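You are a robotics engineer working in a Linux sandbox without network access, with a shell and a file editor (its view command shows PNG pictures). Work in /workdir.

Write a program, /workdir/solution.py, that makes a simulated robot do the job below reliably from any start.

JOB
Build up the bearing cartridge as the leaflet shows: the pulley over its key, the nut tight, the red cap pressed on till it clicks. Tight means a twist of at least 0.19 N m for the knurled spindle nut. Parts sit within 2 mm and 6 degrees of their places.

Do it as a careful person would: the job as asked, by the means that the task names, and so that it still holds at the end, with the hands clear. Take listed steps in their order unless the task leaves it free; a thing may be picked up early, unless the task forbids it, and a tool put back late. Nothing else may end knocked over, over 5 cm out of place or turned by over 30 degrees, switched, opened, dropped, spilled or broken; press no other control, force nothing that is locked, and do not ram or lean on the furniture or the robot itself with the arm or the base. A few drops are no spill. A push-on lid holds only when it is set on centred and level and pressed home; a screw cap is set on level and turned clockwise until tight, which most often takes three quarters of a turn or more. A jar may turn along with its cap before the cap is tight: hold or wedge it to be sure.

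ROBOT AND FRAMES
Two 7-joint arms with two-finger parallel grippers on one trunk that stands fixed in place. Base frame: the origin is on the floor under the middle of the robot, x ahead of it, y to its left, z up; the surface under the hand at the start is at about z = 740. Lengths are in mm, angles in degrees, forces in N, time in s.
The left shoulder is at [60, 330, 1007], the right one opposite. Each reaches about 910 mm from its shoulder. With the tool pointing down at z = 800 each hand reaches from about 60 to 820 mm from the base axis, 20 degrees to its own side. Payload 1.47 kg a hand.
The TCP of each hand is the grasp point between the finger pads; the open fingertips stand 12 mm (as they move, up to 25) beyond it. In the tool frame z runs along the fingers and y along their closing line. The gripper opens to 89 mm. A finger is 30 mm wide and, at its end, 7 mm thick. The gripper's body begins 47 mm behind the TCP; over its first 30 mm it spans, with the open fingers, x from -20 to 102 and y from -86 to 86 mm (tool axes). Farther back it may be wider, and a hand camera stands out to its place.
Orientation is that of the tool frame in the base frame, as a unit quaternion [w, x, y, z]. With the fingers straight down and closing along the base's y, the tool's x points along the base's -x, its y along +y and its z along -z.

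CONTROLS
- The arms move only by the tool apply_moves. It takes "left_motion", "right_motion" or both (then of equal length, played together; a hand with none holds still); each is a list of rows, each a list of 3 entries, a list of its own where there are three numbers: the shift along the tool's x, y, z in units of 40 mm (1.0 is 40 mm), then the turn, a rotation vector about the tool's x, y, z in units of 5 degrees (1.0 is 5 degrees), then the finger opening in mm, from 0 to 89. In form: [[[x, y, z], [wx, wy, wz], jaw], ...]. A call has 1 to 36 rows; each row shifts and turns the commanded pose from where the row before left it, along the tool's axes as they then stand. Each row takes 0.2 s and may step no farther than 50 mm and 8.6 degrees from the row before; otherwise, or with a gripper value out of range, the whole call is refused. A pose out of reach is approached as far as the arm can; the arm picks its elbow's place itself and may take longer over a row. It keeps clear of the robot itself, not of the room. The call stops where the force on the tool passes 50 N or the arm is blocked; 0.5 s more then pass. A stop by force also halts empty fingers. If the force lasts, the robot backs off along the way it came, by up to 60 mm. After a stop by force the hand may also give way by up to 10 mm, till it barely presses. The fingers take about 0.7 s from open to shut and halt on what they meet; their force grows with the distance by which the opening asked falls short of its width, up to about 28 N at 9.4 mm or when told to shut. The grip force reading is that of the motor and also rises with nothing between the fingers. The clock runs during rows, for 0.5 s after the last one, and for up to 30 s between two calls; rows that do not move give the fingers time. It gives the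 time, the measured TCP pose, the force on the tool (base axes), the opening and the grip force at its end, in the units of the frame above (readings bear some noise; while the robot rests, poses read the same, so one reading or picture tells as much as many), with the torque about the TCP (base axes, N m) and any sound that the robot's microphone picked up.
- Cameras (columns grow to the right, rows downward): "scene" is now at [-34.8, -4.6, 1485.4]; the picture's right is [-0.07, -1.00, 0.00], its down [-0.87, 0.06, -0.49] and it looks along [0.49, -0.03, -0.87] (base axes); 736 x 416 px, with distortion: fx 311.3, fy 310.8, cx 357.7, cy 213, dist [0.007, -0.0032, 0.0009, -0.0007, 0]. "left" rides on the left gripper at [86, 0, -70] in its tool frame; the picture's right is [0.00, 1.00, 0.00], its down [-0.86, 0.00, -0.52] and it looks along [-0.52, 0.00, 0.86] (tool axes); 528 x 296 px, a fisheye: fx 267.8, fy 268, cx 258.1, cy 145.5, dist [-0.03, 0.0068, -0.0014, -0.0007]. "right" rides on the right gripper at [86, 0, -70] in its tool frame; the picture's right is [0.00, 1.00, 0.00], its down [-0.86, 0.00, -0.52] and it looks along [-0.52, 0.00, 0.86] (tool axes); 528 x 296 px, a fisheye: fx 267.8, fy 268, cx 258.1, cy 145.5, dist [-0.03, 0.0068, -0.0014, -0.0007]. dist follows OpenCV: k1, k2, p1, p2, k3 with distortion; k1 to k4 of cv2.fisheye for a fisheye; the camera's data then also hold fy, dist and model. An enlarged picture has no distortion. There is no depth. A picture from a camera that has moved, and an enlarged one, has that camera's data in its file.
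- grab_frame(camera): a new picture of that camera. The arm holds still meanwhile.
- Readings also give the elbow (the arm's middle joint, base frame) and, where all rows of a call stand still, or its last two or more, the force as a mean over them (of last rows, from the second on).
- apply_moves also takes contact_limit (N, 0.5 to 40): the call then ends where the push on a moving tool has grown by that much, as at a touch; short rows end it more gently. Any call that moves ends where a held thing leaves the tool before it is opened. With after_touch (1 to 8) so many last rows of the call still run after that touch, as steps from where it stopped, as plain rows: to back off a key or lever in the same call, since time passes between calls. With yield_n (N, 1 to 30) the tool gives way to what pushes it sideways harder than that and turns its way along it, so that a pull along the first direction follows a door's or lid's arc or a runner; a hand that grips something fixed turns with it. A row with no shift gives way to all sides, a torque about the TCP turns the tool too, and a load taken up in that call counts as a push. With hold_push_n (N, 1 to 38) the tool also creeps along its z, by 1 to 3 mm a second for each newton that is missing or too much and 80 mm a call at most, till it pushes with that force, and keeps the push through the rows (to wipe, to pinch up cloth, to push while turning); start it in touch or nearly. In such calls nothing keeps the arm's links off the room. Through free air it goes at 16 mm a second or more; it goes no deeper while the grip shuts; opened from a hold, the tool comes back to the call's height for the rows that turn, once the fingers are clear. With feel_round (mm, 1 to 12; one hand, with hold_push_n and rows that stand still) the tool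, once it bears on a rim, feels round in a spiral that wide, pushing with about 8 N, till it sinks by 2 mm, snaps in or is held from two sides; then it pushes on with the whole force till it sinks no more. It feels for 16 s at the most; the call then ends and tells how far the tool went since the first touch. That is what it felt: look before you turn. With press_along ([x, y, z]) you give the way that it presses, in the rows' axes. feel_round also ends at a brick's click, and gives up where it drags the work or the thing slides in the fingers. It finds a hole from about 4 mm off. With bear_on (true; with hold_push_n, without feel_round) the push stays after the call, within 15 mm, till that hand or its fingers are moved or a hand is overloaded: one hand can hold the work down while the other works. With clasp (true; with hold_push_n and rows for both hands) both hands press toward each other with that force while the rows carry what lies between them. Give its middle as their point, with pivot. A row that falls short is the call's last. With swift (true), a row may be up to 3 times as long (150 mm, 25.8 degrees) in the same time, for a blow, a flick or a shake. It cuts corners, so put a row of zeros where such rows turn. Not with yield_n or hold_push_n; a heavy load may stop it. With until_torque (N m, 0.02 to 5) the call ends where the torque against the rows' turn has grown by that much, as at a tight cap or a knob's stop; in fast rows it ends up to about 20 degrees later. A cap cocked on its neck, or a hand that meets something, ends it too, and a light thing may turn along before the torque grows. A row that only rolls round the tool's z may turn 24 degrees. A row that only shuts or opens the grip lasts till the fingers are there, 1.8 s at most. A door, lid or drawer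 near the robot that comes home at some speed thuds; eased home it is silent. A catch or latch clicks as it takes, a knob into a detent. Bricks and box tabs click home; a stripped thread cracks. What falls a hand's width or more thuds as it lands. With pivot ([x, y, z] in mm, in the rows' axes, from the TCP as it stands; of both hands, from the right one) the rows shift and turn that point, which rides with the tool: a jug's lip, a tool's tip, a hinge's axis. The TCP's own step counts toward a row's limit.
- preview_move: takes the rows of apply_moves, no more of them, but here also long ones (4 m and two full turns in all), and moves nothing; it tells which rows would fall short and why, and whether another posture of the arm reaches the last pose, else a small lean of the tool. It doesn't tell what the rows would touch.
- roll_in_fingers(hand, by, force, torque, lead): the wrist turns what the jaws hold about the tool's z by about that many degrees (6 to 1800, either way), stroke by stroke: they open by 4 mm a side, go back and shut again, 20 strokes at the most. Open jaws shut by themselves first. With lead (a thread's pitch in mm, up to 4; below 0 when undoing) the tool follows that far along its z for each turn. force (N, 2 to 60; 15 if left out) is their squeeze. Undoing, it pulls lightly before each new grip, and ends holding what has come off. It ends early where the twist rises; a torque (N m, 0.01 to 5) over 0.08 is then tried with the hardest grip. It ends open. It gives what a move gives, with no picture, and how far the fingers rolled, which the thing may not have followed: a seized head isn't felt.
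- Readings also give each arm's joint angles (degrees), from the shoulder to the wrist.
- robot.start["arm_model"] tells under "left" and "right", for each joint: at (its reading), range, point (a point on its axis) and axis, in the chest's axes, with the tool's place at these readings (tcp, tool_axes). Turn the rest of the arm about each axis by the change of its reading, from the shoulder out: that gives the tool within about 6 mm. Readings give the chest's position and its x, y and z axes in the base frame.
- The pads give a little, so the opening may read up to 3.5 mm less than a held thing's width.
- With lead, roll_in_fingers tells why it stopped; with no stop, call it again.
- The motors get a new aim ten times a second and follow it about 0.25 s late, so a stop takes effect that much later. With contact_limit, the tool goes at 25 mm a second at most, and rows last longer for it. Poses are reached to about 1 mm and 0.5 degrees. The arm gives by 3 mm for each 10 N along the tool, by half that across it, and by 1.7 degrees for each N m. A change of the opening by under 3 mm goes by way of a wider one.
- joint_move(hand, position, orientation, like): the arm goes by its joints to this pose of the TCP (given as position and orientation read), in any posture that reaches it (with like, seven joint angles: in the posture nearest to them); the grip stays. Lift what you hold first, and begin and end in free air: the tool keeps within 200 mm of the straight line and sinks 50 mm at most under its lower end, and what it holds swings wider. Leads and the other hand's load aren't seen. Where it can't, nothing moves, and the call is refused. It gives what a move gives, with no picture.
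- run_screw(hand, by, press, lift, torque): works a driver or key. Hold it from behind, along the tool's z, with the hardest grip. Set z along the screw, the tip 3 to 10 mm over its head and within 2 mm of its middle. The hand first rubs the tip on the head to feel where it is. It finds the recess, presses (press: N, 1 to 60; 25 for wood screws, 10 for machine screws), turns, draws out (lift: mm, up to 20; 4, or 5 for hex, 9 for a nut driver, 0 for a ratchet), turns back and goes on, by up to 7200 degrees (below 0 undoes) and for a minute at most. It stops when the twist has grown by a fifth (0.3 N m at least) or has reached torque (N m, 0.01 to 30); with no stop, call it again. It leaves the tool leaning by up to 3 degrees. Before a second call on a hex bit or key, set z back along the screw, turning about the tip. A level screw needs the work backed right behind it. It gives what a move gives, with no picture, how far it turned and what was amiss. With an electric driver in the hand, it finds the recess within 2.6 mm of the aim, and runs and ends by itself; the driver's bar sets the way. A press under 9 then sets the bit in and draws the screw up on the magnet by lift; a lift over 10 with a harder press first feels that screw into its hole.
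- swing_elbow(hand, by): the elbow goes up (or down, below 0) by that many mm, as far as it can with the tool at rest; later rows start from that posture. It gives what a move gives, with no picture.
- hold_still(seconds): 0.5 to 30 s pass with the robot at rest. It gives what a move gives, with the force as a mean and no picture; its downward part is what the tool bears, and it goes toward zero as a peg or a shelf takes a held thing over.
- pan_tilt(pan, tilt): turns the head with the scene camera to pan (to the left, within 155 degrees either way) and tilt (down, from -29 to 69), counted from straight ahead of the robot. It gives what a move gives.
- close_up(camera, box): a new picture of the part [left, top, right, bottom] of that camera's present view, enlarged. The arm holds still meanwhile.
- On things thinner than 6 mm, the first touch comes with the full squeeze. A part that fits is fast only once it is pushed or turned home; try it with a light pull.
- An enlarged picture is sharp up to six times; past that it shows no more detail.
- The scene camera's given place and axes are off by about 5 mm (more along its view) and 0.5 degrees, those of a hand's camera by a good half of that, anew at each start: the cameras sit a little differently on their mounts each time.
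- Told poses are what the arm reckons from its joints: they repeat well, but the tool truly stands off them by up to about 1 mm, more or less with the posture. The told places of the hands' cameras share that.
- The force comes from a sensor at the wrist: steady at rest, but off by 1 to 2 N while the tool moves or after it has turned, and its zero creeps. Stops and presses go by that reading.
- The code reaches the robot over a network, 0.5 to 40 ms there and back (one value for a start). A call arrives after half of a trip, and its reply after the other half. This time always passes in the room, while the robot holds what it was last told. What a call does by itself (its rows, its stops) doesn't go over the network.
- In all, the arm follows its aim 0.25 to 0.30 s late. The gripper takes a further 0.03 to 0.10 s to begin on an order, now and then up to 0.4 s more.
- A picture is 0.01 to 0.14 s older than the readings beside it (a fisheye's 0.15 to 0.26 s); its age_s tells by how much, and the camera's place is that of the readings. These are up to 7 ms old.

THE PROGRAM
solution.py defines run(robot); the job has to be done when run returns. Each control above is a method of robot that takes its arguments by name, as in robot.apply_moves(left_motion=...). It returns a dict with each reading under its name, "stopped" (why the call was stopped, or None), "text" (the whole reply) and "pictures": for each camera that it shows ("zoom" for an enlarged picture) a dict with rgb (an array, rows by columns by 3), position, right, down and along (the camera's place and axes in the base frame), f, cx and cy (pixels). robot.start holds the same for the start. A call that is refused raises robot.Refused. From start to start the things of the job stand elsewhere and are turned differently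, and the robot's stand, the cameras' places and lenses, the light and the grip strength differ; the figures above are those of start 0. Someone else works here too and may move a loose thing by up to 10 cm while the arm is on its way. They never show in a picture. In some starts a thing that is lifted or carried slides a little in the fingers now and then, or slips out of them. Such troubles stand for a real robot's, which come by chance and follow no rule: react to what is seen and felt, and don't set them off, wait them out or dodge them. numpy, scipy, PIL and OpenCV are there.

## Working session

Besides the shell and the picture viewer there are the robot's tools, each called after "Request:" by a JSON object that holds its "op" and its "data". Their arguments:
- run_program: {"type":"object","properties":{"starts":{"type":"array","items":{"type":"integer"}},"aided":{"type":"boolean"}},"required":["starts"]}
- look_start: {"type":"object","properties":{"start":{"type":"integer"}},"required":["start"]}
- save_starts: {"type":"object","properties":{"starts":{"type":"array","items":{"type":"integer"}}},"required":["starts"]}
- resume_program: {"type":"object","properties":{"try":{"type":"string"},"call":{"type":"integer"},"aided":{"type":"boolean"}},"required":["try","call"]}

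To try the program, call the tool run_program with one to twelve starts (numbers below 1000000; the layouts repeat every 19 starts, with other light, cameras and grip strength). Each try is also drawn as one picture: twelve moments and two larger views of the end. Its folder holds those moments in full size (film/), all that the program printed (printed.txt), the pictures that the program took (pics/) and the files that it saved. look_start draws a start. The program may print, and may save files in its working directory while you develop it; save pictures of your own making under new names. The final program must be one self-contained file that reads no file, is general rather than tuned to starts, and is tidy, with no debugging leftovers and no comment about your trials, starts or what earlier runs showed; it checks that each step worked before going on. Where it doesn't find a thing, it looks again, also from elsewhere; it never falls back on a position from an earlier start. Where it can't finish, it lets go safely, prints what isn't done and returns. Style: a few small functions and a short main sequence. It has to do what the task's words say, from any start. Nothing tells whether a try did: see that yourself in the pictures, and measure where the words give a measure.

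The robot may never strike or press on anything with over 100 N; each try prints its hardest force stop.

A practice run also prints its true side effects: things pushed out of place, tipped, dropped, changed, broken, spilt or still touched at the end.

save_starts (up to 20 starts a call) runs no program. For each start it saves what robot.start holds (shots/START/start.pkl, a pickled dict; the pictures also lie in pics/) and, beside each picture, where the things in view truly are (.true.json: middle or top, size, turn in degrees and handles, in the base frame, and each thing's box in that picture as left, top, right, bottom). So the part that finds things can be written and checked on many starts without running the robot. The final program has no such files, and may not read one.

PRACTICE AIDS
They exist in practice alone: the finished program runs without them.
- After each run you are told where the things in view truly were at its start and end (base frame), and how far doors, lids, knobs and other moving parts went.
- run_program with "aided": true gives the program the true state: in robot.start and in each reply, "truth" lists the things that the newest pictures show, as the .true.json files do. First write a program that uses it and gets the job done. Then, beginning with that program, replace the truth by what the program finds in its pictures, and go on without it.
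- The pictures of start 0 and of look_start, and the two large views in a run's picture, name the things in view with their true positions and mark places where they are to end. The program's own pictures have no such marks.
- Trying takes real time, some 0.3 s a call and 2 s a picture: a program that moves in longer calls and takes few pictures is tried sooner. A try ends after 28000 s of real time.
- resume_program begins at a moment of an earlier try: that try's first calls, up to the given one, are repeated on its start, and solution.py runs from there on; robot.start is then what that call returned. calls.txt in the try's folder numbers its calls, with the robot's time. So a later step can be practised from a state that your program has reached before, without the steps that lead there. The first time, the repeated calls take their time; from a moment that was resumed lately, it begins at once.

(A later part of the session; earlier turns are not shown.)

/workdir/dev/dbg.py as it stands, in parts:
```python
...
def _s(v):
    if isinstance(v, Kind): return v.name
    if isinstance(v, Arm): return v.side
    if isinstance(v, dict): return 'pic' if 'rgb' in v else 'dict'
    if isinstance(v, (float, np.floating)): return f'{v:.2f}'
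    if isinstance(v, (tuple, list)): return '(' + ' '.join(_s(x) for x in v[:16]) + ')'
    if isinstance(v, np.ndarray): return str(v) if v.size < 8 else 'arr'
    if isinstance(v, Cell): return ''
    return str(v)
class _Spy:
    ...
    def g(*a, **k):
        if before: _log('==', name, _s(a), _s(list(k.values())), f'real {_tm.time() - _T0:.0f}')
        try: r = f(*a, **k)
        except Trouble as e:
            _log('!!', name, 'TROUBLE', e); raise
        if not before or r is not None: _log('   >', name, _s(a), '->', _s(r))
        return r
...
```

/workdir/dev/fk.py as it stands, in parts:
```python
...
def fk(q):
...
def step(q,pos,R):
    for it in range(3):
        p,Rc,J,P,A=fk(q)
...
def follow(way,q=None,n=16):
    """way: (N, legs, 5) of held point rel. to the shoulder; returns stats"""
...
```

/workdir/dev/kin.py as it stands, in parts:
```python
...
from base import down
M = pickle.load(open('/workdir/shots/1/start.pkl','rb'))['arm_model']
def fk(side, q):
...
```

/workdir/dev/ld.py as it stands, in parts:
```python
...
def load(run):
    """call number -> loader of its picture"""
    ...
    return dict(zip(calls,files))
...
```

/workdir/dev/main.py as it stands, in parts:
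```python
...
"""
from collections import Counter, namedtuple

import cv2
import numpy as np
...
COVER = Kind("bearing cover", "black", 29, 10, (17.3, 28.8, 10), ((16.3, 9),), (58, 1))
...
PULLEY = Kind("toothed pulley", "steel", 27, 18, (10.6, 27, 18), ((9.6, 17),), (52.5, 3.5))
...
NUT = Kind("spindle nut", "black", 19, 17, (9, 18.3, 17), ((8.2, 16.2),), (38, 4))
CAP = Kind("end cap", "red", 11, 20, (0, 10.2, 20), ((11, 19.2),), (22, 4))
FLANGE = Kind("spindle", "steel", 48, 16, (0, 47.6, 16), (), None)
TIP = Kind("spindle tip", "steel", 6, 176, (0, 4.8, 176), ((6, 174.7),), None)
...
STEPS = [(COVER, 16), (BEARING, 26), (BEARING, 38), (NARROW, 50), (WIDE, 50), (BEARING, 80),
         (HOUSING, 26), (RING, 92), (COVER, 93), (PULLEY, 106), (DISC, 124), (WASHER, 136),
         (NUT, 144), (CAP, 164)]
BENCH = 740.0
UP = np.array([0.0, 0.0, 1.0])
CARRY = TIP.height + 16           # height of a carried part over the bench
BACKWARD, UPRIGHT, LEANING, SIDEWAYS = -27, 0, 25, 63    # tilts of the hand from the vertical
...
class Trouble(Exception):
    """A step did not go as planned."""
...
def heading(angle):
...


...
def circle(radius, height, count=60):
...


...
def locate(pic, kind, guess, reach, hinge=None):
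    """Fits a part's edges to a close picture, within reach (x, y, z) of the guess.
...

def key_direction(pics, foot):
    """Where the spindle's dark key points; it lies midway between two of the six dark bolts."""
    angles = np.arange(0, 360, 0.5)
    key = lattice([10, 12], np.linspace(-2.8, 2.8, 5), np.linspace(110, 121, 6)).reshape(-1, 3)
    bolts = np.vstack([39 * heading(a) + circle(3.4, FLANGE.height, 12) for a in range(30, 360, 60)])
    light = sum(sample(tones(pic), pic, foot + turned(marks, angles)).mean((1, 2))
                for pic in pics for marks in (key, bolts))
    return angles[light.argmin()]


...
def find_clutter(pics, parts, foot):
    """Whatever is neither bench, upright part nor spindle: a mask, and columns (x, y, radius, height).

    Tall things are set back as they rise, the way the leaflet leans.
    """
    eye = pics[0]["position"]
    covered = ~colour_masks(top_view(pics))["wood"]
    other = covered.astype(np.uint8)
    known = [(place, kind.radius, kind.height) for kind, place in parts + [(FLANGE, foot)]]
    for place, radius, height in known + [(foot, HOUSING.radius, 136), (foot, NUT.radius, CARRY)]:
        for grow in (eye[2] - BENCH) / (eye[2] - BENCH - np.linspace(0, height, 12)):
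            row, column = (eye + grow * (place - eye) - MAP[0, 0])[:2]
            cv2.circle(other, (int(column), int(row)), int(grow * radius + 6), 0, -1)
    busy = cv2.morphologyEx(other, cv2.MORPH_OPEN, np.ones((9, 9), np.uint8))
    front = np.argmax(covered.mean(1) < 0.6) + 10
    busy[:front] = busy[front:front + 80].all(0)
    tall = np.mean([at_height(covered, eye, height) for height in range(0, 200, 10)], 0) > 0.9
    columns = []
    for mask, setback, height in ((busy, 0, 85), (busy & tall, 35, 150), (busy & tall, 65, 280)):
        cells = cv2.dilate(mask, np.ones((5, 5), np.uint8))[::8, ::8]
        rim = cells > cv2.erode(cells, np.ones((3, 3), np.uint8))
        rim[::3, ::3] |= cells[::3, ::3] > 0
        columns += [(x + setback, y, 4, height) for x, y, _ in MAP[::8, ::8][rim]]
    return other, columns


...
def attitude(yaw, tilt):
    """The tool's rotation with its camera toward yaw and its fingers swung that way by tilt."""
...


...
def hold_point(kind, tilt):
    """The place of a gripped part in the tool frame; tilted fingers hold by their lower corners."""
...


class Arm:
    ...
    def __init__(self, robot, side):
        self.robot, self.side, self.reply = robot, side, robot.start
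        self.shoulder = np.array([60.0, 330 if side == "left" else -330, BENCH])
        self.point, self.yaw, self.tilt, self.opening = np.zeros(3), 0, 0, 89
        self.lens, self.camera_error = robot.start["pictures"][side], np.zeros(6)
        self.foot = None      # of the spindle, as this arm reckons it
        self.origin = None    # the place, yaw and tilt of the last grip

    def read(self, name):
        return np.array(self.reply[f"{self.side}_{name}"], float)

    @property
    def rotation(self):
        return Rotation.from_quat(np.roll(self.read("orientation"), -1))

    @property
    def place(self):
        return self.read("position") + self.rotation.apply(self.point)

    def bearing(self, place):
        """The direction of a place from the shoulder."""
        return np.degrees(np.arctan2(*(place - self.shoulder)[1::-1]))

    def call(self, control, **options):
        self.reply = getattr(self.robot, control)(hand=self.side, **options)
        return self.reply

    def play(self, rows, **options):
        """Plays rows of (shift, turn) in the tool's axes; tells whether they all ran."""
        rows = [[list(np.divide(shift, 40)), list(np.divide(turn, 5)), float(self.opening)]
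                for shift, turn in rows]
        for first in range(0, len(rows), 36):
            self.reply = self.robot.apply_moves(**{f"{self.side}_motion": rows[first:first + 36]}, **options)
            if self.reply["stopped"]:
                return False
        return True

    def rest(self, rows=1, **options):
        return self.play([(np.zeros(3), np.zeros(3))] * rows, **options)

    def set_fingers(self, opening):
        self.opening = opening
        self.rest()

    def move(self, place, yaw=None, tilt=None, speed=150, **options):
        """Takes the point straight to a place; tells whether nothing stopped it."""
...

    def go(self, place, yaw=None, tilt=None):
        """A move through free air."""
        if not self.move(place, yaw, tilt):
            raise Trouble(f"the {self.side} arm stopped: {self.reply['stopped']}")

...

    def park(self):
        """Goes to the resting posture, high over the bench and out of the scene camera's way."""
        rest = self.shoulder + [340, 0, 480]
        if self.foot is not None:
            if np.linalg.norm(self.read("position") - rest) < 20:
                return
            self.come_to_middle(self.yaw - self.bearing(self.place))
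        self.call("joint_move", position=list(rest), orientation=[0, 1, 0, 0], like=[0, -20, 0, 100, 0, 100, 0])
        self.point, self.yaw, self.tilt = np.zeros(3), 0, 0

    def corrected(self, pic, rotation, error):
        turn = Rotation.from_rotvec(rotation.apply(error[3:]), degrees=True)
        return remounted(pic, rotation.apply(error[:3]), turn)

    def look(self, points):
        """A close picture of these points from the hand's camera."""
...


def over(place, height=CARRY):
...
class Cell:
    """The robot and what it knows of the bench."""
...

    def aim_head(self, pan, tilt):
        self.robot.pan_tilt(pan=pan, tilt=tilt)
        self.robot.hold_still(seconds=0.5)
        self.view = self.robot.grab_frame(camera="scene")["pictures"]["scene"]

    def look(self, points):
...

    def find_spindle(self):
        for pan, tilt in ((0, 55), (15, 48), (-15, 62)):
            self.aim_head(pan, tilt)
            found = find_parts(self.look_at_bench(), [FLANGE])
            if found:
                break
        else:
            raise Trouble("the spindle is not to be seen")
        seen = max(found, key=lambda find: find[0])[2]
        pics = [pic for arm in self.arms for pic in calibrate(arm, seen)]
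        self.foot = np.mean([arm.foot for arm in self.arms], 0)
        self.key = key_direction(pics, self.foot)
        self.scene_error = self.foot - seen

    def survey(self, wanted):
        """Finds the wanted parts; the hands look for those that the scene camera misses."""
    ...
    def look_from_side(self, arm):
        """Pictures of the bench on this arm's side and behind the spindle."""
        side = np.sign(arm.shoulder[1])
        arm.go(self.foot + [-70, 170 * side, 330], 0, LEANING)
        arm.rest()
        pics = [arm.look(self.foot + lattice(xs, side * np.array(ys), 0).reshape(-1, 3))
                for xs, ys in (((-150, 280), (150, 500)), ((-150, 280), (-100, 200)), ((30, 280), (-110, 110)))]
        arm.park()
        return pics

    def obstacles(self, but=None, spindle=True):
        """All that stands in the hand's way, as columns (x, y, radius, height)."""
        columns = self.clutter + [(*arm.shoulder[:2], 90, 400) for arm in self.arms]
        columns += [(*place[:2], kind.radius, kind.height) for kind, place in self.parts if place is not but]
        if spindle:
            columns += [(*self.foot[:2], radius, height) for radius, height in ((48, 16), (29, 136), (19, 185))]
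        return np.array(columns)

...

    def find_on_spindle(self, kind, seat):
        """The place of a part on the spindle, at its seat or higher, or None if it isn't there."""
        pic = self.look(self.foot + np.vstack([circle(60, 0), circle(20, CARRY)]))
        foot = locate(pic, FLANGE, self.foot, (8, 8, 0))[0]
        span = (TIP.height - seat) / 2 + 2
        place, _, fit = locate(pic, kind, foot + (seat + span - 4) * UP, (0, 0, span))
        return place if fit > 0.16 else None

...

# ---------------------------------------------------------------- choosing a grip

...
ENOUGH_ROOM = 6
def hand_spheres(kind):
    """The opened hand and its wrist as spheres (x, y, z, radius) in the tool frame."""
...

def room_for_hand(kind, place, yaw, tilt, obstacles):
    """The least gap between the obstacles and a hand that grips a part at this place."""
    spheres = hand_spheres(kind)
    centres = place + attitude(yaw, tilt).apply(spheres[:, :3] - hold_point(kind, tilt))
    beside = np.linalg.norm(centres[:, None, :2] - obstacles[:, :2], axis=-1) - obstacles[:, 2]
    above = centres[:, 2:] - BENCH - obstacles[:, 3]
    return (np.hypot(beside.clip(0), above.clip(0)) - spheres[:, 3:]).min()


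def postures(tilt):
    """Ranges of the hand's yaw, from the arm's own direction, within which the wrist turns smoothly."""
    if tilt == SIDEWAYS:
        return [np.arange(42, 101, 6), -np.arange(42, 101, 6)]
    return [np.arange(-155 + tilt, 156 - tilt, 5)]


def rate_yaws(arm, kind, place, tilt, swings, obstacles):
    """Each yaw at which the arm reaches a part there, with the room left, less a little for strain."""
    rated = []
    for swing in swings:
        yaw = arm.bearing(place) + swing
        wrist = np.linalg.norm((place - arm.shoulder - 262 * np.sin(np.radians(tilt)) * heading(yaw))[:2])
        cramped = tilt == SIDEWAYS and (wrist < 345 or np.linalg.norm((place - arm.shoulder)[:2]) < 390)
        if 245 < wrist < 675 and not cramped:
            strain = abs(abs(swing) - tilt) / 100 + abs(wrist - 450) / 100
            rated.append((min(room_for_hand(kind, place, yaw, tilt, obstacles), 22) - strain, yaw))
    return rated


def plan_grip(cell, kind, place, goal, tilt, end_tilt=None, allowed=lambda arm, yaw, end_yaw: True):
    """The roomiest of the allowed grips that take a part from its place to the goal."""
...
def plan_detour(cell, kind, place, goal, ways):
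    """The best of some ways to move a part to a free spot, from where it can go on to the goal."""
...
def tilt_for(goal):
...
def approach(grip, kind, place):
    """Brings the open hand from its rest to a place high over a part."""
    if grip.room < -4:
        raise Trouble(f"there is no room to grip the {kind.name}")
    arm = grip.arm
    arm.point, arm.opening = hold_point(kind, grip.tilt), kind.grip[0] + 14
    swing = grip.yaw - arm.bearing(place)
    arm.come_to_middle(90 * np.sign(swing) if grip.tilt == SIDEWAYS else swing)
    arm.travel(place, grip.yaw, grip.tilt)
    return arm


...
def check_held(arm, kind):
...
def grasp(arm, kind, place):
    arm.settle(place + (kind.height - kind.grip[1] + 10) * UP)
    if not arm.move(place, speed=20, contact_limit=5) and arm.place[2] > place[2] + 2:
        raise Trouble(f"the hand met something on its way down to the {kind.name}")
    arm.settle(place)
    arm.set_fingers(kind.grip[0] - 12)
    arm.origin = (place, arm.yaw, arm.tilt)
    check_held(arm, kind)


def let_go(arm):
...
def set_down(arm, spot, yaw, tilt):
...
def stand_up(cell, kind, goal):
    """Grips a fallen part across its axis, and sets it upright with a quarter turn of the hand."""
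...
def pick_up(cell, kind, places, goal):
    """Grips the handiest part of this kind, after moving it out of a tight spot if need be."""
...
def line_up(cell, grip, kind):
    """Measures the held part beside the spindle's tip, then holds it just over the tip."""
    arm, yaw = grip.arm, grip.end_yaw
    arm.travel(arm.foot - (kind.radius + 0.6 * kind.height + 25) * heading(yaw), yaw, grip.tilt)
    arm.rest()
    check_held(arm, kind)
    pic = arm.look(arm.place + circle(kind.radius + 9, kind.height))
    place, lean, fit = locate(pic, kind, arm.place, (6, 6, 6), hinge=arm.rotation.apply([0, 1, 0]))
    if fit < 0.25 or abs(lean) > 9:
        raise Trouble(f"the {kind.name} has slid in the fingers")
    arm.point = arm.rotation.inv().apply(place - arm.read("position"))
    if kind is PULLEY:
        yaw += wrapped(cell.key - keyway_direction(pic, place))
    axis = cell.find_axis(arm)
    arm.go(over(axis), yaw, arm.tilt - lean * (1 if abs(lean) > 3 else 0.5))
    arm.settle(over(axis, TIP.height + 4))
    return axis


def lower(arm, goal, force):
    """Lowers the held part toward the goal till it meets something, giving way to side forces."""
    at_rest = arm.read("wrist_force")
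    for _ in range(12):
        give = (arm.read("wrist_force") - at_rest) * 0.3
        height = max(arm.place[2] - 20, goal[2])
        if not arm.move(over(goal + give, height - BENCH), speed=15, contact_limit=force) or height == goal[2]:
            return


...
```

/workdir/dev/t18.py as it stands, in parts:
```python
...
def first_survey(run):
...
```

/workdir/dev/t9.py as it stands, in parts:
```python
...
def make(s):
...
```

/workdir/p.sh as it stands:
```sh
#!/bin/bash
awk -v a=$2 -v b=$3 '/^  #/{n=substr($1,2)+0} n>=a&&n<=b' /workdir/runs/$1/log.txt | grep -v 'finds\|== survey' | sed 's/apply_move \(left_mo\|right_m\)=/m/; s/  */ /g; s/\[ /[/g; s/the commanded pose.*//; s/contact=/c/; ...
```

```bash
cd /workdir/dev && python3 - <<'E'
s=open('main.py').read()
def rep(a,b,n=1):
    global s
    assert s.count(a)>=1,a
    s=s.replace(a,b)
def between(a,b,new):
    global s
    i=s.index(a); j=s.index(b,i) if b else len(s); s=s[:i]+new+s[j:]

rep('''def key_direction(pics, foot):
    """Where the spindle's dark key points; it lies midway between two of the six dark bolts."""
    angles = np.arange(0, 360, 0.5)
''','''def key_direction(pics, foot, angles):
    """Toward which of the angles the spindle's dark key points; it lies midway between two dark bolts."""
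''')
rep('key_direction(pics, self.foot)','key_direction(pics, self.foot, np.arange(0, 360, 0.5))')
rep('''        self.origin = None    # the place, yaw and tilt of the last grip
''','''        self.origin = None    # the place, yaw and tilt of the last grip
        self.failures = []    # the places, yaws and tilts that it could not reach
        self.parked, self.heard_snap = False, False
''')
between('    def call(self, control','    def rest(','''    @property
    def swing(self):
        """The hand's yaw from the arm's own direction, kept off the wrist's limits."""
        return np.clip(self.yaw - self.bearing(self.place), -140, 140)

    def call(self, control, **options):
        """Uses a control; tells whether it ran to its end."""
        try:
            self.reply = getattr(self.robot, control)(**options)
        except self.robot.Refused as refusal:
            raise Trouble(f"{control} was refused: {refusal}") from refusal
        self.parked = False
        self.heard_snap |= "snap" in self.reply["text"]
        return not self.reply["stopped"]

    def play(self, rows, **options):
        """Plays rows of (shift, turn) in the tool's axes; tells whether they all ran."""
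        rows = [[list(np.divide(shift, 40)), list(np.divide(turn, 5)), float(self.opening)] for shift, turn in rows]
        return all(self.call("apply_moves", **{f"{self.side}_motion": rows[first:first + 36]}, **options)
                   for first in range(0, len(rows), 36))

''')
between('    def rest(','    def set_fingers','''    def rest(self):
        self.play([(np.zeros(3), np.zeros(3))])

''')
between('    def go(self','    def corrected','''    def fail(self, place, what):
        """Remembers not to go there in this attitude again."""
        self.failures.append((place, self.yaw, self.tilt))
        raise Trouble(f"the {self.side} arm {what}")

    def go(self, place, yaw=None, tilt=None):
        """A move through free air."""
        if not self.move(place, yaw, tilt):
            if "left the tool" in self.reply["stopped"]:
                raise Trouble("the part slipped out of the fingers")
            self.fail(place, "met something")
        if np.linalg.norm(self.place - place) > 12:
            self.fail(place, "fell short")

    def settle(self, place):
        """A move through free air that ends as exactly as the arm can."""
        for _ in range(4):
            self.go(place)
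            if np.abs(self.place - place).max() < 0.6:
                return
        if np.abs(self.place - place).max() > 2:
            self.fail(place, "fell short")

    def rise(self):
        if self.place[2] < BENCH + CARRY - 3:
            self.go(over(self.place))

    def travel(self, place, yaw, tilt, height=CARRY):
        """Goes over a place. It crosses the bench near the spindle or in front of it, clear of the leaflet."""
        self.rise()
        back = self.foot[0] + 110
        if self.place[0] > back:
            self.go(over([back, self.place[1]], self.place[2] - BENCH))
        if place[0] > back:
            self.go(over([back, place[1]]), yaw, tilt)
        self.go(over(place, height), yaw, tilt)

    def come_to_middle(self, swing):
        """Goes upright over the middle of the bench. A hand turned there before it tilts keeps the elbow up."""
        middle = self.shoulder * [7, 0.2, 1]
        self.travel(middle, self.bearing(middle) + swing, UPRIGHT, 280)

    def park(self):
        """Goes to the resting posture, high over the bench and out of the scene camera's way."""
        if self.parked:
            return
        if self.foot is not None:
            with suppress(Trouble):
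                self.come_to_middle(self.swing)
        self.call("joint_move", hand=self.side, position=list(self.shoulder + [340, 0, 480]),
                  orientation=[0, 1, 0, 0], like=[0, -20, 0, 100, 0, 100, 0])
        self.point, self.yaw, self.tilt, self.parked = np.zeros(3), 0, 0, True

''')
rep('from collections import Counter, namedtuple\n','from collections import Counter, namedtuple\nfrom contextlib import suppress\n')
rep('''    def aim_head(''','''    def park(self):
        for arm in self.arms:
            arm.park()

    def aim_head(''')
rep('''    def find_spindle(self):
''','''    def find_spindle(self):
        self.park()
''')
rep("self.scene_error = self.foot - seen","self.scene_error = self.scene_error + self.foot - seen")
rep("(((-150, 280), (150, 500)), ((-150, 280), (-100, 200))","(((-250, 280), (150, 500)), ((-250, 280), (-100, 200))")
rep("columns = self.clutter + [(*arm.shoulder[:2], 90, 400) for arm in self.arms]","columns = self.clutter + [TRUNK] + [(*arm.shoulder[:2], 105, 400) for arm in self.arms]")
rep('UP = np.array','TRUNK = (-40, 0, 110, 800)        # x, y, radius and height over the bench\nUP = np.array')
between('    def find_on_spindle','# ---------------------------------------------------------------- choosing','''    def follow_spindle(self, slide):
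        """The spindle stands loose on the bench, and may slide a little."""
        if np.linalg.norm(slide) > 1:
            for owner in (self, *self.arms):
                owner.foot = owner.foot + slide

    def find_on_spindle(self, kind, seat):
        """Looks down on the spindle; gives the place of a part on it, at its seat or higher, or None."""
        arm = min(self.arms, key=lambda arm: arm.parked)
        arm.travel(arm.foot, arm.bearing(arm.foot) + arm.swing, UPRIGHT, 225)
        arm.set_fingers(89)
        pic = arm.look(arm.foot + np.vstack([circle(FLANGE.radius + 9, FLANGE.height), circle(20, TIP.height)]))
        close = arm.look(arm.foot + np.vstack([circle(kind.radius + 6, seat + kind.height + up) for up in (0, 30)]))
        self.park()
        foot, _, fit = locate(pic, FLANGE, arm.foot, (8, 8, 0))
        if fit < 0.2:
            self.find_spindle()
            raise Trouble("the spindle was not where it had been")
        self.follow_spindle(foot - arm.foot)
        self.key = key_direction([pic], foot, self.key + np.arange(-20, 20, 0.5))
        span = (TIP.height - seat) / 2
        place = locate(pic, kind, foot + (seat + span - 1) * UP, (0, 0, span))[0]
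        place, _, fit = locate(pic, kind, place, (0.7, 0.7, 0))
        return place if fit > 0.27 else None

    def find_axis(self, arm):
        """The spindle's foot as an arm reckons it in its present posture."""
        foot, _, fit = locate(arm.look(arm.foot + circle(20, TIP.height)), TIP, arm.foot, (4, 4, 0))
        if fit < 0.2:
            arm.fail(arm.foot, "does not see the spindle's tip")
        self.follow_spindle(foot - arm.foot)
        return foot


''')
between('def room_for_hand','def postures','''def room_for_hand(arm, kind, place, yaw, tilt, obstacles):
    """The least gap between the obstacles and a hand, with its forearm, that grips a part at this place."""
    spheres = hand_spheres(kind)
    centres = place + attitude(yaw, tilt).apply(spheres[:, :3] - hold_point(kind, tilt))
    forearm = centres[-1] + np.outer([0.1, 0.2, 0.3], arm.shoulder + 400 * UP - centres[-1])
    centres, radii = np.vstack([centres, forearm]), np.append(spheres[:, 3], [55] * len(forearm))
    beside = np.linalg.norm(centres[:, None, :2] - obstacles[:, :2], axis=-1) - obstacles[:, 2]
    above = centres[:, 2:] - BENCH - obstacles[:, 3]
    return (np.hypot(beside.clip(0), above.clip(0)).min(1) - radii).min()


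''')
rep('''        if 245 < wrist < 675 and not cramped:''','''        failed = any(np.linalg.norm((place - spot)[:2]) < 30 and abs(yaw - bad_yaw) < 20 and tilt == bad_tilt
                     for spot, bad_yaw, bad_tilt in arm.failures)
        if 245 < wrist < 675 and not cramped and not failed:''')
rep("room_for_hand(kind, place, yaw, tilt, obstacles), 22)","room_for_hand(arm, kind, place, yaw, tilt, obstacles), 22)")
rep('''        raise Trouble(f"the hand met something on its way down to the {kind.name}")
    arm.settle(place)
''','''        arm.fail(place, f"met something on its way down to the {kind.name}")
    arm.settle(place)
    arm.point = arm.rotation.inv().apply(place - arm.read("position")) * [1, 0, 1]
''')
rep('''    place, lean, fit = locate(pic, kind, arm.place, (6, 6, 6), hinge=arm.rotation.apply([0, 1, 0]))
''','''    unmoved = locate(pic, kind, arm.place, (0.7, 0.7, 0))
    slid = locate(pic, kind, arm.place - 2 * UP, (6, 6, 6), hinge=arm.rotation.apply([0, 1, 0]))
    place, lean, fit = slid if slid[2] > unmoved[2] + 0.06 else unmoved
''')
between('def lower(',None,'''def lower(arm, goal, force, speed):
    """Lowers the held part toward the goal till it meets something, giving way to side forces."""
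    at_rest = arm.read("wrist_force")
    for _ in range(12):
        give = (arm.read("wrist_force") - at_rest) * 0.3
        height = max(arm.place[2] - 20, goal[2])
        if not arm.move(over(goal + give, height - BENCH), speed=speed, contact_limit=force) or height == goal[2]:
            return


def slide_on(arm, kind, goal, slack=4):
    """Lowers the held part to within slack of the goal, easing it aside or round wherever it catches."""
    aim, yaw = goal, arm.yaw
    turns = cycle([2, -2, 4, -4, 6, -6])
    for attempt in range(1, 13):
        for force, speed in ((8, 15), (14, 5)):
            lower(arm, aim - 1.5 * UP, force, speed)
            check_held(arm, kind)
            if arm.place[2] < goal[2] + slack:
                return
        if kind is PULLEY and arm.place[2] < goal[2] + 20:
            arm.go(arm.place + 2 * UP, yaw + next(turns))
        else:
            aim = goal + 0.65 * np.sqrt(attempt) * heading(137.5 * attempt)
            arm.go(over(aim, arm.place[2] - BENCH + 2.5))
    raise Trouble(f"the {kind.name} catches on the spindle")


def screw_on(arm, kind, goal):
    """Sets the nut on the thread and turns it down till it is tight."""
    slide_on(arm, kind, goal, slack=13)
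    arm.opening = kind.grip[0] + 20
    for _ in range(6):
        wrist = arm.read("joint angles")[6]
        arm.call("roll_in_fingers", hand=arm.side, by=1800, lead=1.5, torque=0.3)
        arm.yaw += arm.read("joint angles")[6] - wrist
        if "twist" in (arm.reply["stopped"] or ""):
            return
    raise Trouble(f"the {kind.name} does not get tight")


def press_on(arm, kind, goal):
    """Sets the cap on the tip and presses it till it clicks."""
    slide_on(arm, kind, goal, slack=5)
    arm.move(over(arm.place, goal[2] - BENCH - 14), speed=5, contact_limit=35)


def mount(cell, steps, stuck):
    """One go at the first of the steps; tells whether it got as far as fitting the part.

    stuck is the part's place if it is on the spindle already.
    """
    kind, seat = steps[0]
    goal = cell.foot + seat * UP
    cell.survey([kind for kind, _ in (steps if stuck is None else steps[1:])])
    if stuck is not None:
        grip, axis = pick_up(cell, kind, [stuck], goal), cell.foot
        grip.arm.go(grip.arm.place, grip.end_yaw)
        axis = over(grip.arm.place, 0)
    elif places := [place for other, place in cell.parts if other is kind]:
        grip = pick_up(cell, kind, places, goal)
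        axis = line_up(cell, grip, kind)
    else:
        stand_up(cell, kind, goal)
        return False
    {NUT: screw_on, CAP: press_on}.get(kind, slide_on)(grip.arm, kind, axis + seat * UP)
    let_go(grip.arm)
    return kind is not CAP or any(arm.heard_snap for arm in cell.arms)


def free_hands(cell):
    """Empties and raises the hands. A part still held stays on the spindle, or goes back where it was."""
    for arm in cell.arms:
        if arm.parked:
            continue
        arm.rest()
        if arm.read("width") > arm.opening + 3:
            if np.linalg.norm((arm.place - arm.foot)[:2]) < 10 and arm.place[2] < BENCH + TIP.height - 5:
                let_go(arm)
            else:
                set_down(arm, *arm.origin)
        arm.rise()
        arm.point = np.zeros(3)


def check(cell, kind, seat):
    free_hands(cell)
    return cell.find_on_spindle(kind, seat)


def persist(action, *arguments):
    """Tries an action up to three times."""
    for _ in range(2):
        try:
            return action(*arguments)
        except Trouble as trouble:
            print(f"Trying again: {trouble}.")
    return action(*arguments)


def do_step(cell, steps):
    """Works at the first of the steps till its part is seen on its seat."""
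    kind, seat = steps[0]
    place = None
    for _ in range(10):
        try:
            fitted = mount(cell, steps, place)
        except Trouble as trouble:
            print(f"With the {kind.name}: {trouble}.")
            fitted = False
        place = persist(check, cell, kind, seat)
        if place is None and fitted:
            return
        if place is not None and place[2] < cell.foot[2] + seat + 3 and (fitted or kind not in (NUT, CAP)):
            return
    raise Trouble(f"the {kind.name} would not go on")


def build(cell, steps):
    try:
        if cell.foot is None:
            persist(cell.find_spindle)
        while steps:
            do_step(cell, steps)
            steps = steps[1:]
        print("The cartridge is built.")
    except Trouble as trouble:
        print(f"Not done, as {trouble}:", ", ".join(kind.name for kind, _ in steps))
        with suppress(Trouble):
            free_hands(cell)
            cell.park()


def run(robot):
    build(Cell(robot), STEPS)
''')
rep("grip, axis = pick_up(cell, kind, [stuck], goal), cell.foot","grip = pick_up(cell, kind, [stuck], goal)")
rep('from contextlib import suppress\n','from contextlib import suppress\nfrom itertools import cycle\n')
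open('main.py','w').write(s)
E
grep -n 'arm.call\|self.call\|\.rest(' main.py; cat t9.py; cd ..; python3 - <<'E'
# how far do free-air moves end from their goal?  (lag at end of fast moves)
import re,glob,numpy as np
nums=lambda l:[np.array([float(x) for x in g.replace(',',' ').split()]) for g in re.findall(r'\[([-\d., e+]*?)\]',l)]
D=[]
for f in glob.glob('runs/012_*/log.txt'):
    L=[l for l in open(f) if l.startswith('  #') and ' p[' in l]
    for a,b in zip(L,L[1:]):
        if 'apply_move' in a and re.search(r'_mo?=1 t',b) and a.split()[2][:4]==b.split()[2][:4] and not re.search(r'_mo?=[12] ',a) and 'contact' not in a:
            d=np.linalg.norm(nums(a)[0]-nums(b)[0])
            if d<9: D.append(d)
print(np.percentile(D,[50,90,99,100]))
E
```

```text
382:        return all(self.call("apply_moves", **{f"{self.side}_motion": rows[first:first + 36]}, **options)
390:        self.rest()
462:        self.call("joint_move", hand=self.side, position=list(self.shoulder + [340, 0, 480]),
487:        arm.rest()
586:        arm.rest()
743:        arm.rest()
829:    arm.rest()
880:        arm.call("roll_in_fingers", hand=arm.side, by=1800, lead=1.5, torque=0.3)
921:        arm.rest()
import pickle, json, time, sys
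from main import *
import main
from types import SimpleNamespace as NS
NAMES={'brass distance ring':RING,'knurled spindle nut':NUT,**{k.name:k for k,_ in STEPS}}
def make(s):
    st=pickle.load(open(f'../shots/{s}/start.pkl','rb'))
    T={}
    for c in('scene','left','right'):
        for t in json.load(open(f'../shots/{s}/pics/000_{c}.true.json'))['things']: T[t['name'],tuple(t['centre'])]=t
    T=list(T.values())
    cell=Cell(NS(start=st)); cell.key=180
    cell.foot=np.array([*([t for t in T if t['name']=='upright spindle']+[dict(centre=[641,120])])[0]['centre'][:2],740.])
    cell.parts=[(NAMES[t['name']],np.array([*t['centre'][:2],740.])) for t in T if t['name'] in NAMES]
    L=([t for t in T if t['name']=='leaflet']+[dict(centre=cell.foot+[250,0,0],yaw=-90)])[0]; u=heading(L['yaw']); v=heading(L['yaw']+90)
    cl=[(*(L['centre']+a*u+b*v)[:2],4,280) for a in np.arange(-210,211,14) for b in (-96,-70,-40,0,40)]
    cl+=[(x,cell.foot[1]+580,4,280) for x in range(150,950,16)]
    cl+=[(cell.foot[0]+x,cell.foot[1]-y,4,85) for x in range(-190,130,12) for y in range(485,700,24)]
    cell.clutter=cl
    return cell,T
if __name__=='__main__':
  for s in range(19):
    cell,T=make(s); out=[]; t0=time.time()
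    for kind,seat in STEPS:
        goal, tilt = cell.foot + seat * UP, SIDEWAYS if seat < DEEPEST_UPRIGHT else UPRIGHT
        places=[p for k,p in cell.parts if k is kind]
        if not places: out.append('--'); continue
        turn=180-[t for t in T if t['name']==kind.name][0]['yaw']+90 if kind is PULLEY else None
        grip,place=max(((plan_grip(cell,kind,p,goal,tilt,turn),p) for p in places),key=lambda o:o[0].room)
        txt=''
        if grip.room<ENOUGH_ROOM:
            first,spot=plan_detour(cell,kind,place,goal,tilt)
            txt=f'({grip.room:.0f})'
            if first and first.room>grip.room+3:
                txt+=f'{first.arm.side[0]}{first.tilt}:{first.room:.0f}>'; place[:]=spot; grip=plan_grip(cell,kind,place,goal,tilt)
        out.append(txt+(f'{grip.arm.side[0]}{grip.room:.0f}' if grip.arm else 'NONE'))
        cell.parts=[p for p in cell.parts if p[1] is not place]
    print(s,cell.foot[:2],'L' if any(t['name']=='leaflet' for t in T) else '-',' '.join(out),round(time.time()-t0))
[0.33166248 0.70710678 5.52371247 8.90954544]
```

```bash
cd /workdir/dev && python3 - <<'E'
s=open('t9.py').read()
i=s.index("if __name__")
s=s[:i]+'''def one(s):
    cell,T=make(s); out=[]; t0=time.time()
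    for kind,seat in STEPS:
        goal = cell.foot + seat * UP; tilt=tilt_for(goal)
        places=[p for k,p in cell.parts if k is kind]
        if not places: out.append('--'); continue
        grip,place=max(((plan_grip(cell,kind,p,goal,tilt),p) for p in places),key=lambda o:o[0].room)
        txt=''
        if grip.room<ENOUGH_ROOM:
            first,spot=plan_detour(cell,kind,place,goal,[(UPRIGHT,), (LEANING,), (SIDEWAYS,)])
            txt=f'({grip.room:.0f})'
            if first.room>grip.room+3:
                txt+=f'{first.arm.side[0]}{first.tilt}:{first.room:.0f}>'; place[:]=spot; grip=plan_grip(cell,kind,place,goal,tilt)
        out.append(txt+(f'{grip.arm.side[0]}{grip.room:.0f}' if grip.arm else 'NONE'))
        cell.parts=[p for p in cell.parts if p[1] is not place]
    return f"{s} {cell.foot[:2]} {' '.join(out)} {round(time.time()-t0)}s"
if __name__=='__main__':
    from multiprocessing import Pool
    print('\\n'.join(Pool(2).map(one,range(19))))
'''
open('t9.py','w').write(s)
E
OMP_NUM_THREADS=1 python3 t9.py
```

```text
0 [441.  20.] r22 l24 l24 l23 l23 (3)l0:23>r24 (-7)r0:23>r24 r24 (-16)l0:23>l23 (-inf)r25:22>l19 l24 r23 (-38)l63:22>r23 (-16)r63:23>l24 10s
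1 [541.  20.] l24 l24 r24 l22 l24 (-13)l0:23>l24 r24 (0)r0 r24 l23 r23 r23 r23 l23 11s
2 [641. 120.] r22 l24 r23 r23 l23 l22 l24 l16 l18 l22 l22 (-inf)r0:22>l22 l22 l22 3s
3 [641.  20.] l23 l23 l23 r23 l19 l23 l23 r17 r23 l22 (-inf)r0:23>l22 l22 l22 l22 6s
4 [491. -30.] l21 l24 (-5)l0:22>r23 r24 l24 (-10)r0:22>l23 r23 l24 r23 l23 r23 r23 r23 r23 5s
5 [541.  20.] r24 r24 r24 r24 l24 l24 r24 l24 r24 (-60)l63:10>l23 l23 r23 r23 (-25)l63:8>l22 21s
6 [441.  70.] l21 l23 l7 (-7)l0:24>r23 l22 (-33)l0:22>l24 r24 (6)l0:23>l24 r15 l23 r23 (-27)l63:13>l23 r23 l19 19s
7 [491.  70.] l24 r24 l23 (-13)r0:24>l23 l24 l24 r24 (-7)l0:22>r23 r24 l23 (-1)r25:23>r23 l23 (-9)r25:17>r23 (-33)l63:18>r23 7s
8 [441.  20.] l24 r24 r19 l22 r24 (-23)l0:23>r21 l22 r23 l23 r23 r23 r22 r23 r23 2s
9 [441.  20.] r23 r24 r20 (5)l0:23>l23 l24 (4)l0:22>l18 l23 (-10)r0:23>l23 l24 r23 r22 l23 (-19)r25:18>r23 l23 5s
10 [491. -80.] l24 r24 r24 l24 l24 (-33)r0:23>l22 r24 r23 l24 l23 (-19)r63:24>r23 l18 r24 l23 3s
11 [441. -30.] (4)r0:18>r17 l11 r7 l23 (-22)r0:23>r24 l7 l9 l24 r17 r24 r23 (-12)r25:24>r24 r24 r24 5s
12 [491. -80.] l24 l24 r23 l22 r23 (-19)r0:23>r24 r24 r24 (-inf)r0:22>l22 l23 r23 r24 r23 l23 3s
13 [491. -30.] r24 r24 r23 l24 l24 l20 r24 l24 r23 l23 r23 r23 l22 (-43)l63:-3>r23 13s
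14 [441.  20.] r23 r24 l17 r23 l8 l14 r9 l23 l10 l24 (-22)l63:4>l24 l23 l22 l23 14s
15 [591. -30.] l24 l24 r23 r24 (2)l2 l22 r24 r24 (-14)r-14 l22 r22 r22 r22 l22 9s
16 [491. -30.] l24 r23 l24 (5)l0:22>l24 l24 r15 r24 r14 l24 l23 r23 r23 r22 r23 2s
17 [441.  70.] r11 r22 (2)l0:23>l24 r7 l24 (-27)l0:23>l23 r24 (-44)l0:23>l24 l10 r23 r23 l24 l22 l23 6s
18 [591. -30.] r24 l24 l24 (-15)r0:23>r23 l24 (-17)r25:9>r21 l23 l14 l23 l22 (-2)r25:23>r22 r23 r22 r22 6s
```

```bash
cd /workdir/dev && cat > t21.py <<'E'
from fk import *
from main import heading
np.set_printoptions(precision=0,suppress=True,linewidth=200)
rows=[]
for sw in (42,66,96,-42,-66,-96):
    for d in (420,500,580,660,740,800):
        for b in (-30,):
            yaw=b+sw; p=d*heading(b); w=p-233*heading(yaw); L=np.linalg.norm(w[:2])
            if not 345<L<675: continue
            mid=np.array([360,-264]); bm=-36.
            way=np.array([[[340,0,213-22,0,0],[*mid,13,bm+90*np.sign(sw),0],[*p[:2],-75,yaw,63],[*p[:2],-267,yaw,63]]])
            Q,E,P,A=follow(way); q=Q[0,-1]; P=P[0,-1]; A=A[0,-1]
            u=-w/L; v=np.cross([0,0,1],u); f=lambda x:np.array([(x-w)@u,(x-w)@v,x[2]+267])
            print(sw,d,'L',round(L),'q',q,'j6',f(P[5]),'fore100',f(P[5]+100*A[4]),'fore200',f(P[5]+200*A[4]),'elbow',f(P[3]))
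E
python3 t21.py
```

```text
42 500 L 362 q [  10.   34.   39.  137. -117.   73.  155.] j6 [ 18. -41. 197.] fore100 [ 50. -70. 287.] fore200 [ 82. -98. 377.] elbow [ 200. -118.  487.]
42 580 L 436 q [  19.   39.   28.  122. -116.   66.  149.] j6 [ 22. -44. 193.] fore100 [ 64. -65. 281.] fore200 [107. -86. 370.] elbow [236. -95. 466.]
42 660 L 511 q [  25.   46.   21.  105. -113.   60.  141.] j6 [ 28. -47. 188.] fore100 [ 82. -62. 271.] fore200 [136. -77. 354.] elbow [277. -78. 433.]
42 740 L 588 q [  30.   57.   15.   83. -108.   54.  131.] j6 [ 36. -50. 180.] fore100 [103. -59. 254.] fore200 [169. -67. 328.] elbow [321. -60. 384.]
42 800 L 646 q [  33.   68.   12.   62. -100.   49.  120.] j6 [ 45. -51. 169.] fore100 [122. -54. 233.] fore200 [200. -58. 296.] elbow [358. -45. 328.]
66 420 L 389 q [ 16.  37.  44. 134. -90.  88. 163.] j6 [ 27. -29. 200.] fore100 [ 63. -64. 287.] fore200 [ 98. -99. 374.] elbow [ 220. -127.  477.]
66 500 L 458 q [ 24.  41.  33. 120. -91.  83. 155.] j6 [ 35. -29. 197.] fore100 [ 79. -56. 282.] fore200 [123. -84. 367.] elbow [ 255. -102.  460.]
66 580 L 530 q [ 29.  48.  26. 104. -91.  80. 146.] j6 [ 42. -29. 192.] fore100 [ 97. -50. 272.] fore200 [152. -72. 353.] elbow [295. -82. 430.]
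66 660 L 604 q [ 34.  57.  20.  84. -89.  77. 136.] j6 [ 51. -28. 184.] fore100 [118. -43. 257.] fore200 [185. -58. 330.] elbow [337. -60. 385.]
96 420 L 501 q [ 26.  46.  35. 110. -66.  97. 165.] j6 [ 35. -17. 201.] fore100 [ 87. -48. 280.] fore200 [140. -79. 360.] elbow [ 280. -101.  438.]
96 500 L 573 q [ 32.  54.  28.  92. -68.  98. 155.] j6 [ 44. -11. 197.] fore100 [107. -37. 270.] fore200 [170. -62. 343.] elbow [320. -76. 404.]
96 580 L 647 q [ 38.  65.  22.  68. -69. 100. 143.] j6 [ 53.  -4. 189.] fore100 [130. -23. 252.] fore200 [206. -41. 314.] elbow [364. -45. 348.]
-42 500 L 362 q [  17.   27.   -7.  136.  111.   58. -161.] j6 [ 10.  40. 199.] fore100 [ 40.  41. 295.] fore200 [ 70.  43. 390.] elbow [185.  34. 504.]
-42 580 L 436 q [  14.   35.    1.  121.  108.   52. -154.] j6 [ 15.  43. 196.] fore100 [ 56.  38. 288.] fore200 [ 97.  32. 379.] elbow [225.  18. 477.]
-42 660 L 511 q [  10.   45.    9.  103.  102.   44. -146.] j6 [ 22.  46. 192.] fore100 [ 75.  33. 276.] fore200 [127.  19. 360.] elbow [268.  -0. 438.]
-42 740 L 588 q [   8.   57.   17.   83.   89.   36. -134.] j6 [ 33.  50. 182.] fore100 [ 98.  28. 255.] fore200 [163.   7. 328.] elbow [314. -15. 383.]
-42 800 L 646 q [  10.   69.   20.   63.   73.   34. -119.] j6 [ 46.  51. 168.] fore100 [121.  28. 230.] fore200 [196.   4. 292.] elbow [354. -11. 324.]
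-66 420 L 389 q [  13.   28.  -12.  135.   80.   71. -162.] j6 [ 29.  29. 200.] fore100 [ 60.  35. 294.] fore200 [ 91.  42. 389.] elbow [209.  41. 501.]
-66 500 L 458 q [  10.   35.   -4.  121.   80.   68. -154.] j6 [ 36.  29. 196.] fore100 [ 77.  30. 287.] fore200 [118.  31. 378.] elbow [247.  25. 476.]
-66 580 L 530 q [   8.   44.    2.  104.   77.   64. -145.] j6 [ 44.  29. 191.] fore100 [ 96.  23. 276.] fore200 [148.  18. 361.] elbow [289.   8. 441.]
-66 660 L 604 q [   6.   55.    8.   85.   70.   62. -134.] j6 [ 54.  27. 182.] fore100 [118.  16. 258.] fore200 [183.   5. 333.] elbow [334.  -7. 391.]
-96 420 L 501 q [  10.   40.   -7.  112.   53.   83. -158.] j6 [ 42.  11. 198.] fore100 [ 90.  16. 285.] fore200 [139.  21. 373.] elbow [276.  23. 460.]
-96 500 L 573 q [   8.   49.   -1.   94.   52.   85. -148.] j6 [ 49.   6. 193.] fore100 [110.   6. 273.] fore200 [170.   7. 353.] elbow [318.   6. 419.]
-96 580 L 647 q [   7.   62.    4.   70.   49.   88. -137.] j6 [ 58.  -1. 185.] fore100 [132.  -4. 252.] fore200 [206.  -8. 319.] elbow [364.  -9. 357.]
```

```bash
cd /workdir && ./p.sh 012_start8 293 299 260 | grep '#'; ./p.sh 012_start8 314 314 260 | head -1; cd dev; python3 - <<'E'
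from fk import *
import re
np.set_printoptions(precision=0,suppress=True,linewidth=200)
L=open('../runs/012_start8/log.txt').read().splitlines()
nums=lambda l:[np.array([float(x) for x in g.replace(',',' ').split()]) for g in re.findall(r'\[([-\d., e+]*?)\]',l)]
l=[l for l in L if l.startswith('  #294 ')][0]; q=nums(l)[-1][None]; p0=nums(l)[0]
p1=nums([l for l in L if l.startswith('  #298 ')][0])[0]
sh=np.array([60,-330,1007]); p,R,*_=fk(q); print(p+sh,p0)
for s in np.linspace(0,1,10): q,e=step(q,(p0+(p1-p0)*s-sh)[None],R)
_,_,_,P,A=fk(q); P=P[0]+sh; A=A[0]; print(q,'j6',P[5],'axis5',A[4]*100,'axis6',A[5]*100,'elbow',P[3])
d=np.array([441,20,916])-P[5]; print('tip rel j6: along',d@A[4],'j6 axis',d@A[5],'other',d@np.cross(A[4],A[5]))
E
```

```text
 #293 m26 p[409.6 -51. 1040.6] F[-2.4 1.1 -1.6] w60.5 q[28 -6 10 111 1 75 -89]
 #294 m13 p[372.3 278.6 957.4] F[-2.3 0.6 -1.5] w60.5 q[30 46 24 73 50 70 -110]
 #295 m4 p[371.7 278.1 855.2] F[-2.6 0.5 -1.6] w60.5 
 #296 m1 p[371.5 278.1 855.5] F[-2.5 0.5 -1.7] w60.5 
 #298 m3 p[376.5 282.9 825.8] F[-2.3 0.2 -1.7] w60.5 STOP the arm was blocked (forearm on something outside)
 #299 m1 p[400. 330. 1219.8] F[0. -0.4 0. ] w44.1 
 #314 m3 p[372. 278.1 826.1] F[-2.7 0.4 -1.3] w60.5 STOP the force on the tool passed its limit at 50 N (the readings are from after the stop)
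[[ 379. -936.  963.]] [372. 279. 957.]
[[-1963.  1657. -3515. -1294.  1239. -1926. -2755.]] j6 [202. -51. 981.] axis5 [ 27. -67. -69.] axis6 [-91.   5. -41.] elbow [ 247. -332.  775.]
tip rel j6: along 61.572349423231444 j6 axis -187.66974899407936 other 165.18167241096947
```

```bash
cd /workdir/dev; python3 - <<'E'
from fk import *
import re,pickle
np.set_printoptions(precision=0,suppress=True,linewidth=200)
m=pickle.load(open('../shots/0/start.pkl','rb'))['arm_model']; print(str(m['right'])[:500])
L=open('../runs/012_start8/log.txt').read().splitlines()
nums=lambda l:[np.array([float(x) for x in g.replace(',',' ').split()]) for g in re.findall(r'\[([-\d., e+]*?)\]',l)]
l=[l for l in L if l.startswith('  #294 ')][0]; q=nums(l)[-1][None]*[-1,1,-1,1,-1,1,-1]; p0=nums(l)[0]
p1=nums([l for l in L if l.startswith('  #314 ')][0])[0]
sh=np.array([60,-330,1007]); p,R,*_=fk(q); print(p+sh,p0)
for s in np.linspace(0,1,10): q,e=step(q,(p0+(p1-p0)*s-sh)[None],R)
_,_,_,P,A=fk(q); P=P[0]+sh; A=A[0]; print(q,'j6',P[5],'axis5',A[4]*100,'axis6',A[5]*100,'elbow',P[3])
d=np.array([441,20,916])-P[5]; print('tip rel j6: along',d@A[4],'j6 axis',d@A[5],'other',d@np.cross(A[4],A[5]))
E
python3 -c "
import json
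for t in json.load(open('../shots/8/pics/000_scene.true.json'))['things']:
    if 'leaf' in t['name'] or 'upright' in t['name']: print(t)"
```

```text
{'at': [81.35, -28.16, -50.33, 126.14, -22.23, 74.01, -139.02], 'range': [[-175.0, 175.0], [-116.0, 118.0], [-175.0, 175.0], [-3.0, 181.0], [-175.0, 175.0], [-95.0, 178.0], [-175.0, 175.0]], 'point': [[60.0, -330.0, 0.0], [60.0, -330.0, 0.0], [39.2, -466.7, 258.3], [83.6, -443.6, 274.1], [366.1, -236.5, 248.3], [366.1, -236.5, 248.3], [423.3, -186.7, 151.3]], 'axis': [[0.0, 0.0, 1.0], [-0.9886, 0.1504, 0.0], [-0.071, -0.4666, 0.8816], [-0.529, 0.7669, 0.3633], [0.7248, 0.631, -0.2766], [-0.6566,
[[379. 276. 963.]] [372. 279. 957.]
[[-31.  58. -23.  74. -51.  63. 121.]] j6 [468.  88. 972.] axis5 [-40. -69.  60.] axis6 [ 8. 63. 77.] elbow [ 283. -169. 1122.]
tip rel j6: along 23.932999067412975 j6 axis -87.69804912746153 other 11.814915499256491
{'name': 'upright spindle', 'centre': [441.0, 20.0, 828.0], 'size': [96.0, 96.0, 176.0], 'yaw': -90.0, 'tilt': 0, 'foot_top_z': [740.0, 916.0], 'box': [325, 162, 359, 217]}
{'name': 'leaflet', 'centre': [722.0, 54.0, 873.0], 'size': [420.0, 193.0, 265.0], 'yaw': -97.0, 'tilt': 0, 'foot_top_z': [740.0, 1005.0], 'box': [262, 45, 403, 158]}
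```

```bash
cd /workdir/dev && sed -i 's/        arm.yaw += arm.read("joint angles")\[6\] - wrist/        arm.yaw += (arm.read("joint angles")[6] - wrist) * np.sign(arm.shoulder[1])/' main.py && cat > t22.py <<'E'
import t9,t18
from main import *
old=t9.make
def make(s):
    cell,T=old(s); pics,foot,truth=t18.first_survey(f'012_start{s}')
    cell.clutter=find_clutter(pics,cell.parts,cell.foot)[1]; return cell,T
t9.make=make
from multiprocessing import Pool
print('\n'.join(Pool(2).map(t9.one,[0,1,2,5,6,8,13,15])))
E
OMP_NUM_THREADS=1 python3 t22.py
```

```text
0 [441.  20.] r22 l24 l23 l23 r24 (3)l0:23>r24 (-6)r0:23>r24 r24 (-16)l0:23>l23 (-inf)r25:22>l19 l24 r23 r23 l22 42s
1 [541.  20.] l24 l24 r24 l22 l24 (-13)l0:23>l24 r24 (3)l0:9>l24 r24 l23 r23 r23 r23 l23 45s
2 [641. 120.] r22 l24 r23 r23 l23 l22 l24 l16 l23 l22 l22 (-inf)r0:22>l22 l22 l22 7s
5 [541.  20.] r24 r24 r24 r24 l24 l24 r24 l24 r24 l22 l23 r23 r22 l12 6s
6 [441.  70.] l21 l23 l7 (-7)l0:24>r23 l22 (-33)l0:22>l24 r24 (6)l0:23>l24 r15 l23 r23 l18 r23 l19 40s
8 [441.  20.] l24 r24 r19 l22 r24 (-23)l0:23>r21 l22 r23 l23 r23 r23 l23 r23 r23 13s
13 [491. -30.] r24 r24 r23 l24 l24 l20 r24 l24 r23 l23 r23 r23 l22 r8 8s
15 [591. -30.] l24 l24 r23 r24 l22 l22 r24 r24 (-3)r-3 l22 r22 r22 r22 l22 24s
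```

```bash
cd /workdir/dev && cat > t23.py <<'E'
import t9,t18
from main import *
np.set_printoptions(precision=0,suppress=True,linewidth=250)
cell,T=t9.make(15); pics,foot,truth=t18.first_survey('012_start15'); cell.clutter=find_clutter(pics,cell.parts,cell.foot)[1]
print(cell.foot,[(k.name,p[:2]) for k,p in cell.parts if p[0]>600],[t for t in T if t['name']=='leaflet'])
keep=[k for k,_ in STEPS[8:]]
place=max((p for k,p in cell.parts if k is COVER),key=lambda p:p[0])
cell.parts=[(k,p) for k,p in cell.parts if k in keep and (k is not COVER or p is place)]
ob=cell.obstacles(place)
for arm in cell.arms:
  for tilt in (0,25,63):
    for sw in postures(tilt):
        r=rate_yaws(arm,COVER,place,tilt,sw,ob)
        if r:
            v,y=max(r); w=min(ob,key=lambda o:room_for_hand(arm,COVER,place,y,tilt,o[None])); print(arm.side,tilt,round(v),round(y),w, np.array([v for v,y in r][::3]))
E
python3 t23.py
```

```text
[591. -30. 740.] [('narrow spacer', array([ 686., -414.])), ('wide spacer', array([828., 216.])), ('spindle housing', array([ 662., -214.])), ('bearing cover', array([700., -27.])), ('toothed pulley', array([727., 300.]))] []
left 25 -4 -44 [591. -30.  29. 136.] [-19.  -9.  -6.  -9. -16. -24. -23.]
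left 63 -26 37 [591. -30.  29. 136.] [-42. -32.]
left 63 -8 -71 [758.  56.   4.  85.] [ -8. -20.]
right 25 -3 90 [766. -72.   4.  85.] [ -6. -13. -22. -24. -17.  -9.  -5.  -8. -12.]
right 63 -4 73 [591. -30.  29. 136.] [-10. -18.]
right 63 -21 -47 [591. -30.  29. 136.] [-41. -26.]
```

```bash
cd /workdir/dev && python3 - <<'E'
s=open('main.py').read()
a='''    for mask, setback, height in ((busy, 0, 85), (busy & tall, 35, 150), (busy & tall, 65, 280)):
        cells = cv2.dilate(mask,'''
b='''    for mask, setback, height in ((~tall, 0, 85), (tall, 0, 40), (tall, 17, 85), (tall, 35, 150), (tall, 65, 280)):
        cells = cv2.dilate(busy & mask,'''
assert a in s
s=s.replace(a,b).replace('grip.room < -4','grip.room < -10')
open('main.py','w').write(s)
d=open('dbg.py').read()
d=d.replace("if isinstance(v, (tuple, list)): return","if isinstance(v, list) and v and isinstance(v[0], tuple) and isinstance(v[0][0], Kind): return f'{v[0][0].name} {v[0][1]}'\n    if isinstance(v, (tuple, list)): return")
open('dbg.py','w').write(d)
E
python3 t23.py; python3 mk.py; python3 -m pyflakes main.py 2>&1 | head
```

```text
[591. -30. 740.] [('narrow spacer', array([ 686., -414.])), ('wide spacer', array([828., 216.])), ('spindle housing', array([ 662., -214.])), ('bearing cover', array([700., -27.])), ('toothed pulley', array([727., 300.]))] []
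left 25 -4 -44 [591. -30.  29. 136.] [-15.  -9.  -6.  -9. -16. -24. -23.]
left 63 -26 37 [591. -30.  29. 136.] [-42. -32.]
left 63 -4 -71 [758.  56.   4.  40.] [ -4. -19.]
right 25 -2 90 [591. -30.  29. 136.] [ -6. -13. -22. -24. -17.  -9.  -5.  -8.  -8.]
right 63 -4 73 [591. -30.  29. 136.] [-10. -13.]
right 63 -21 -47 [591. -30.  29. 136.] [-41. -26.]
python3.13: No module named pyflakes
```

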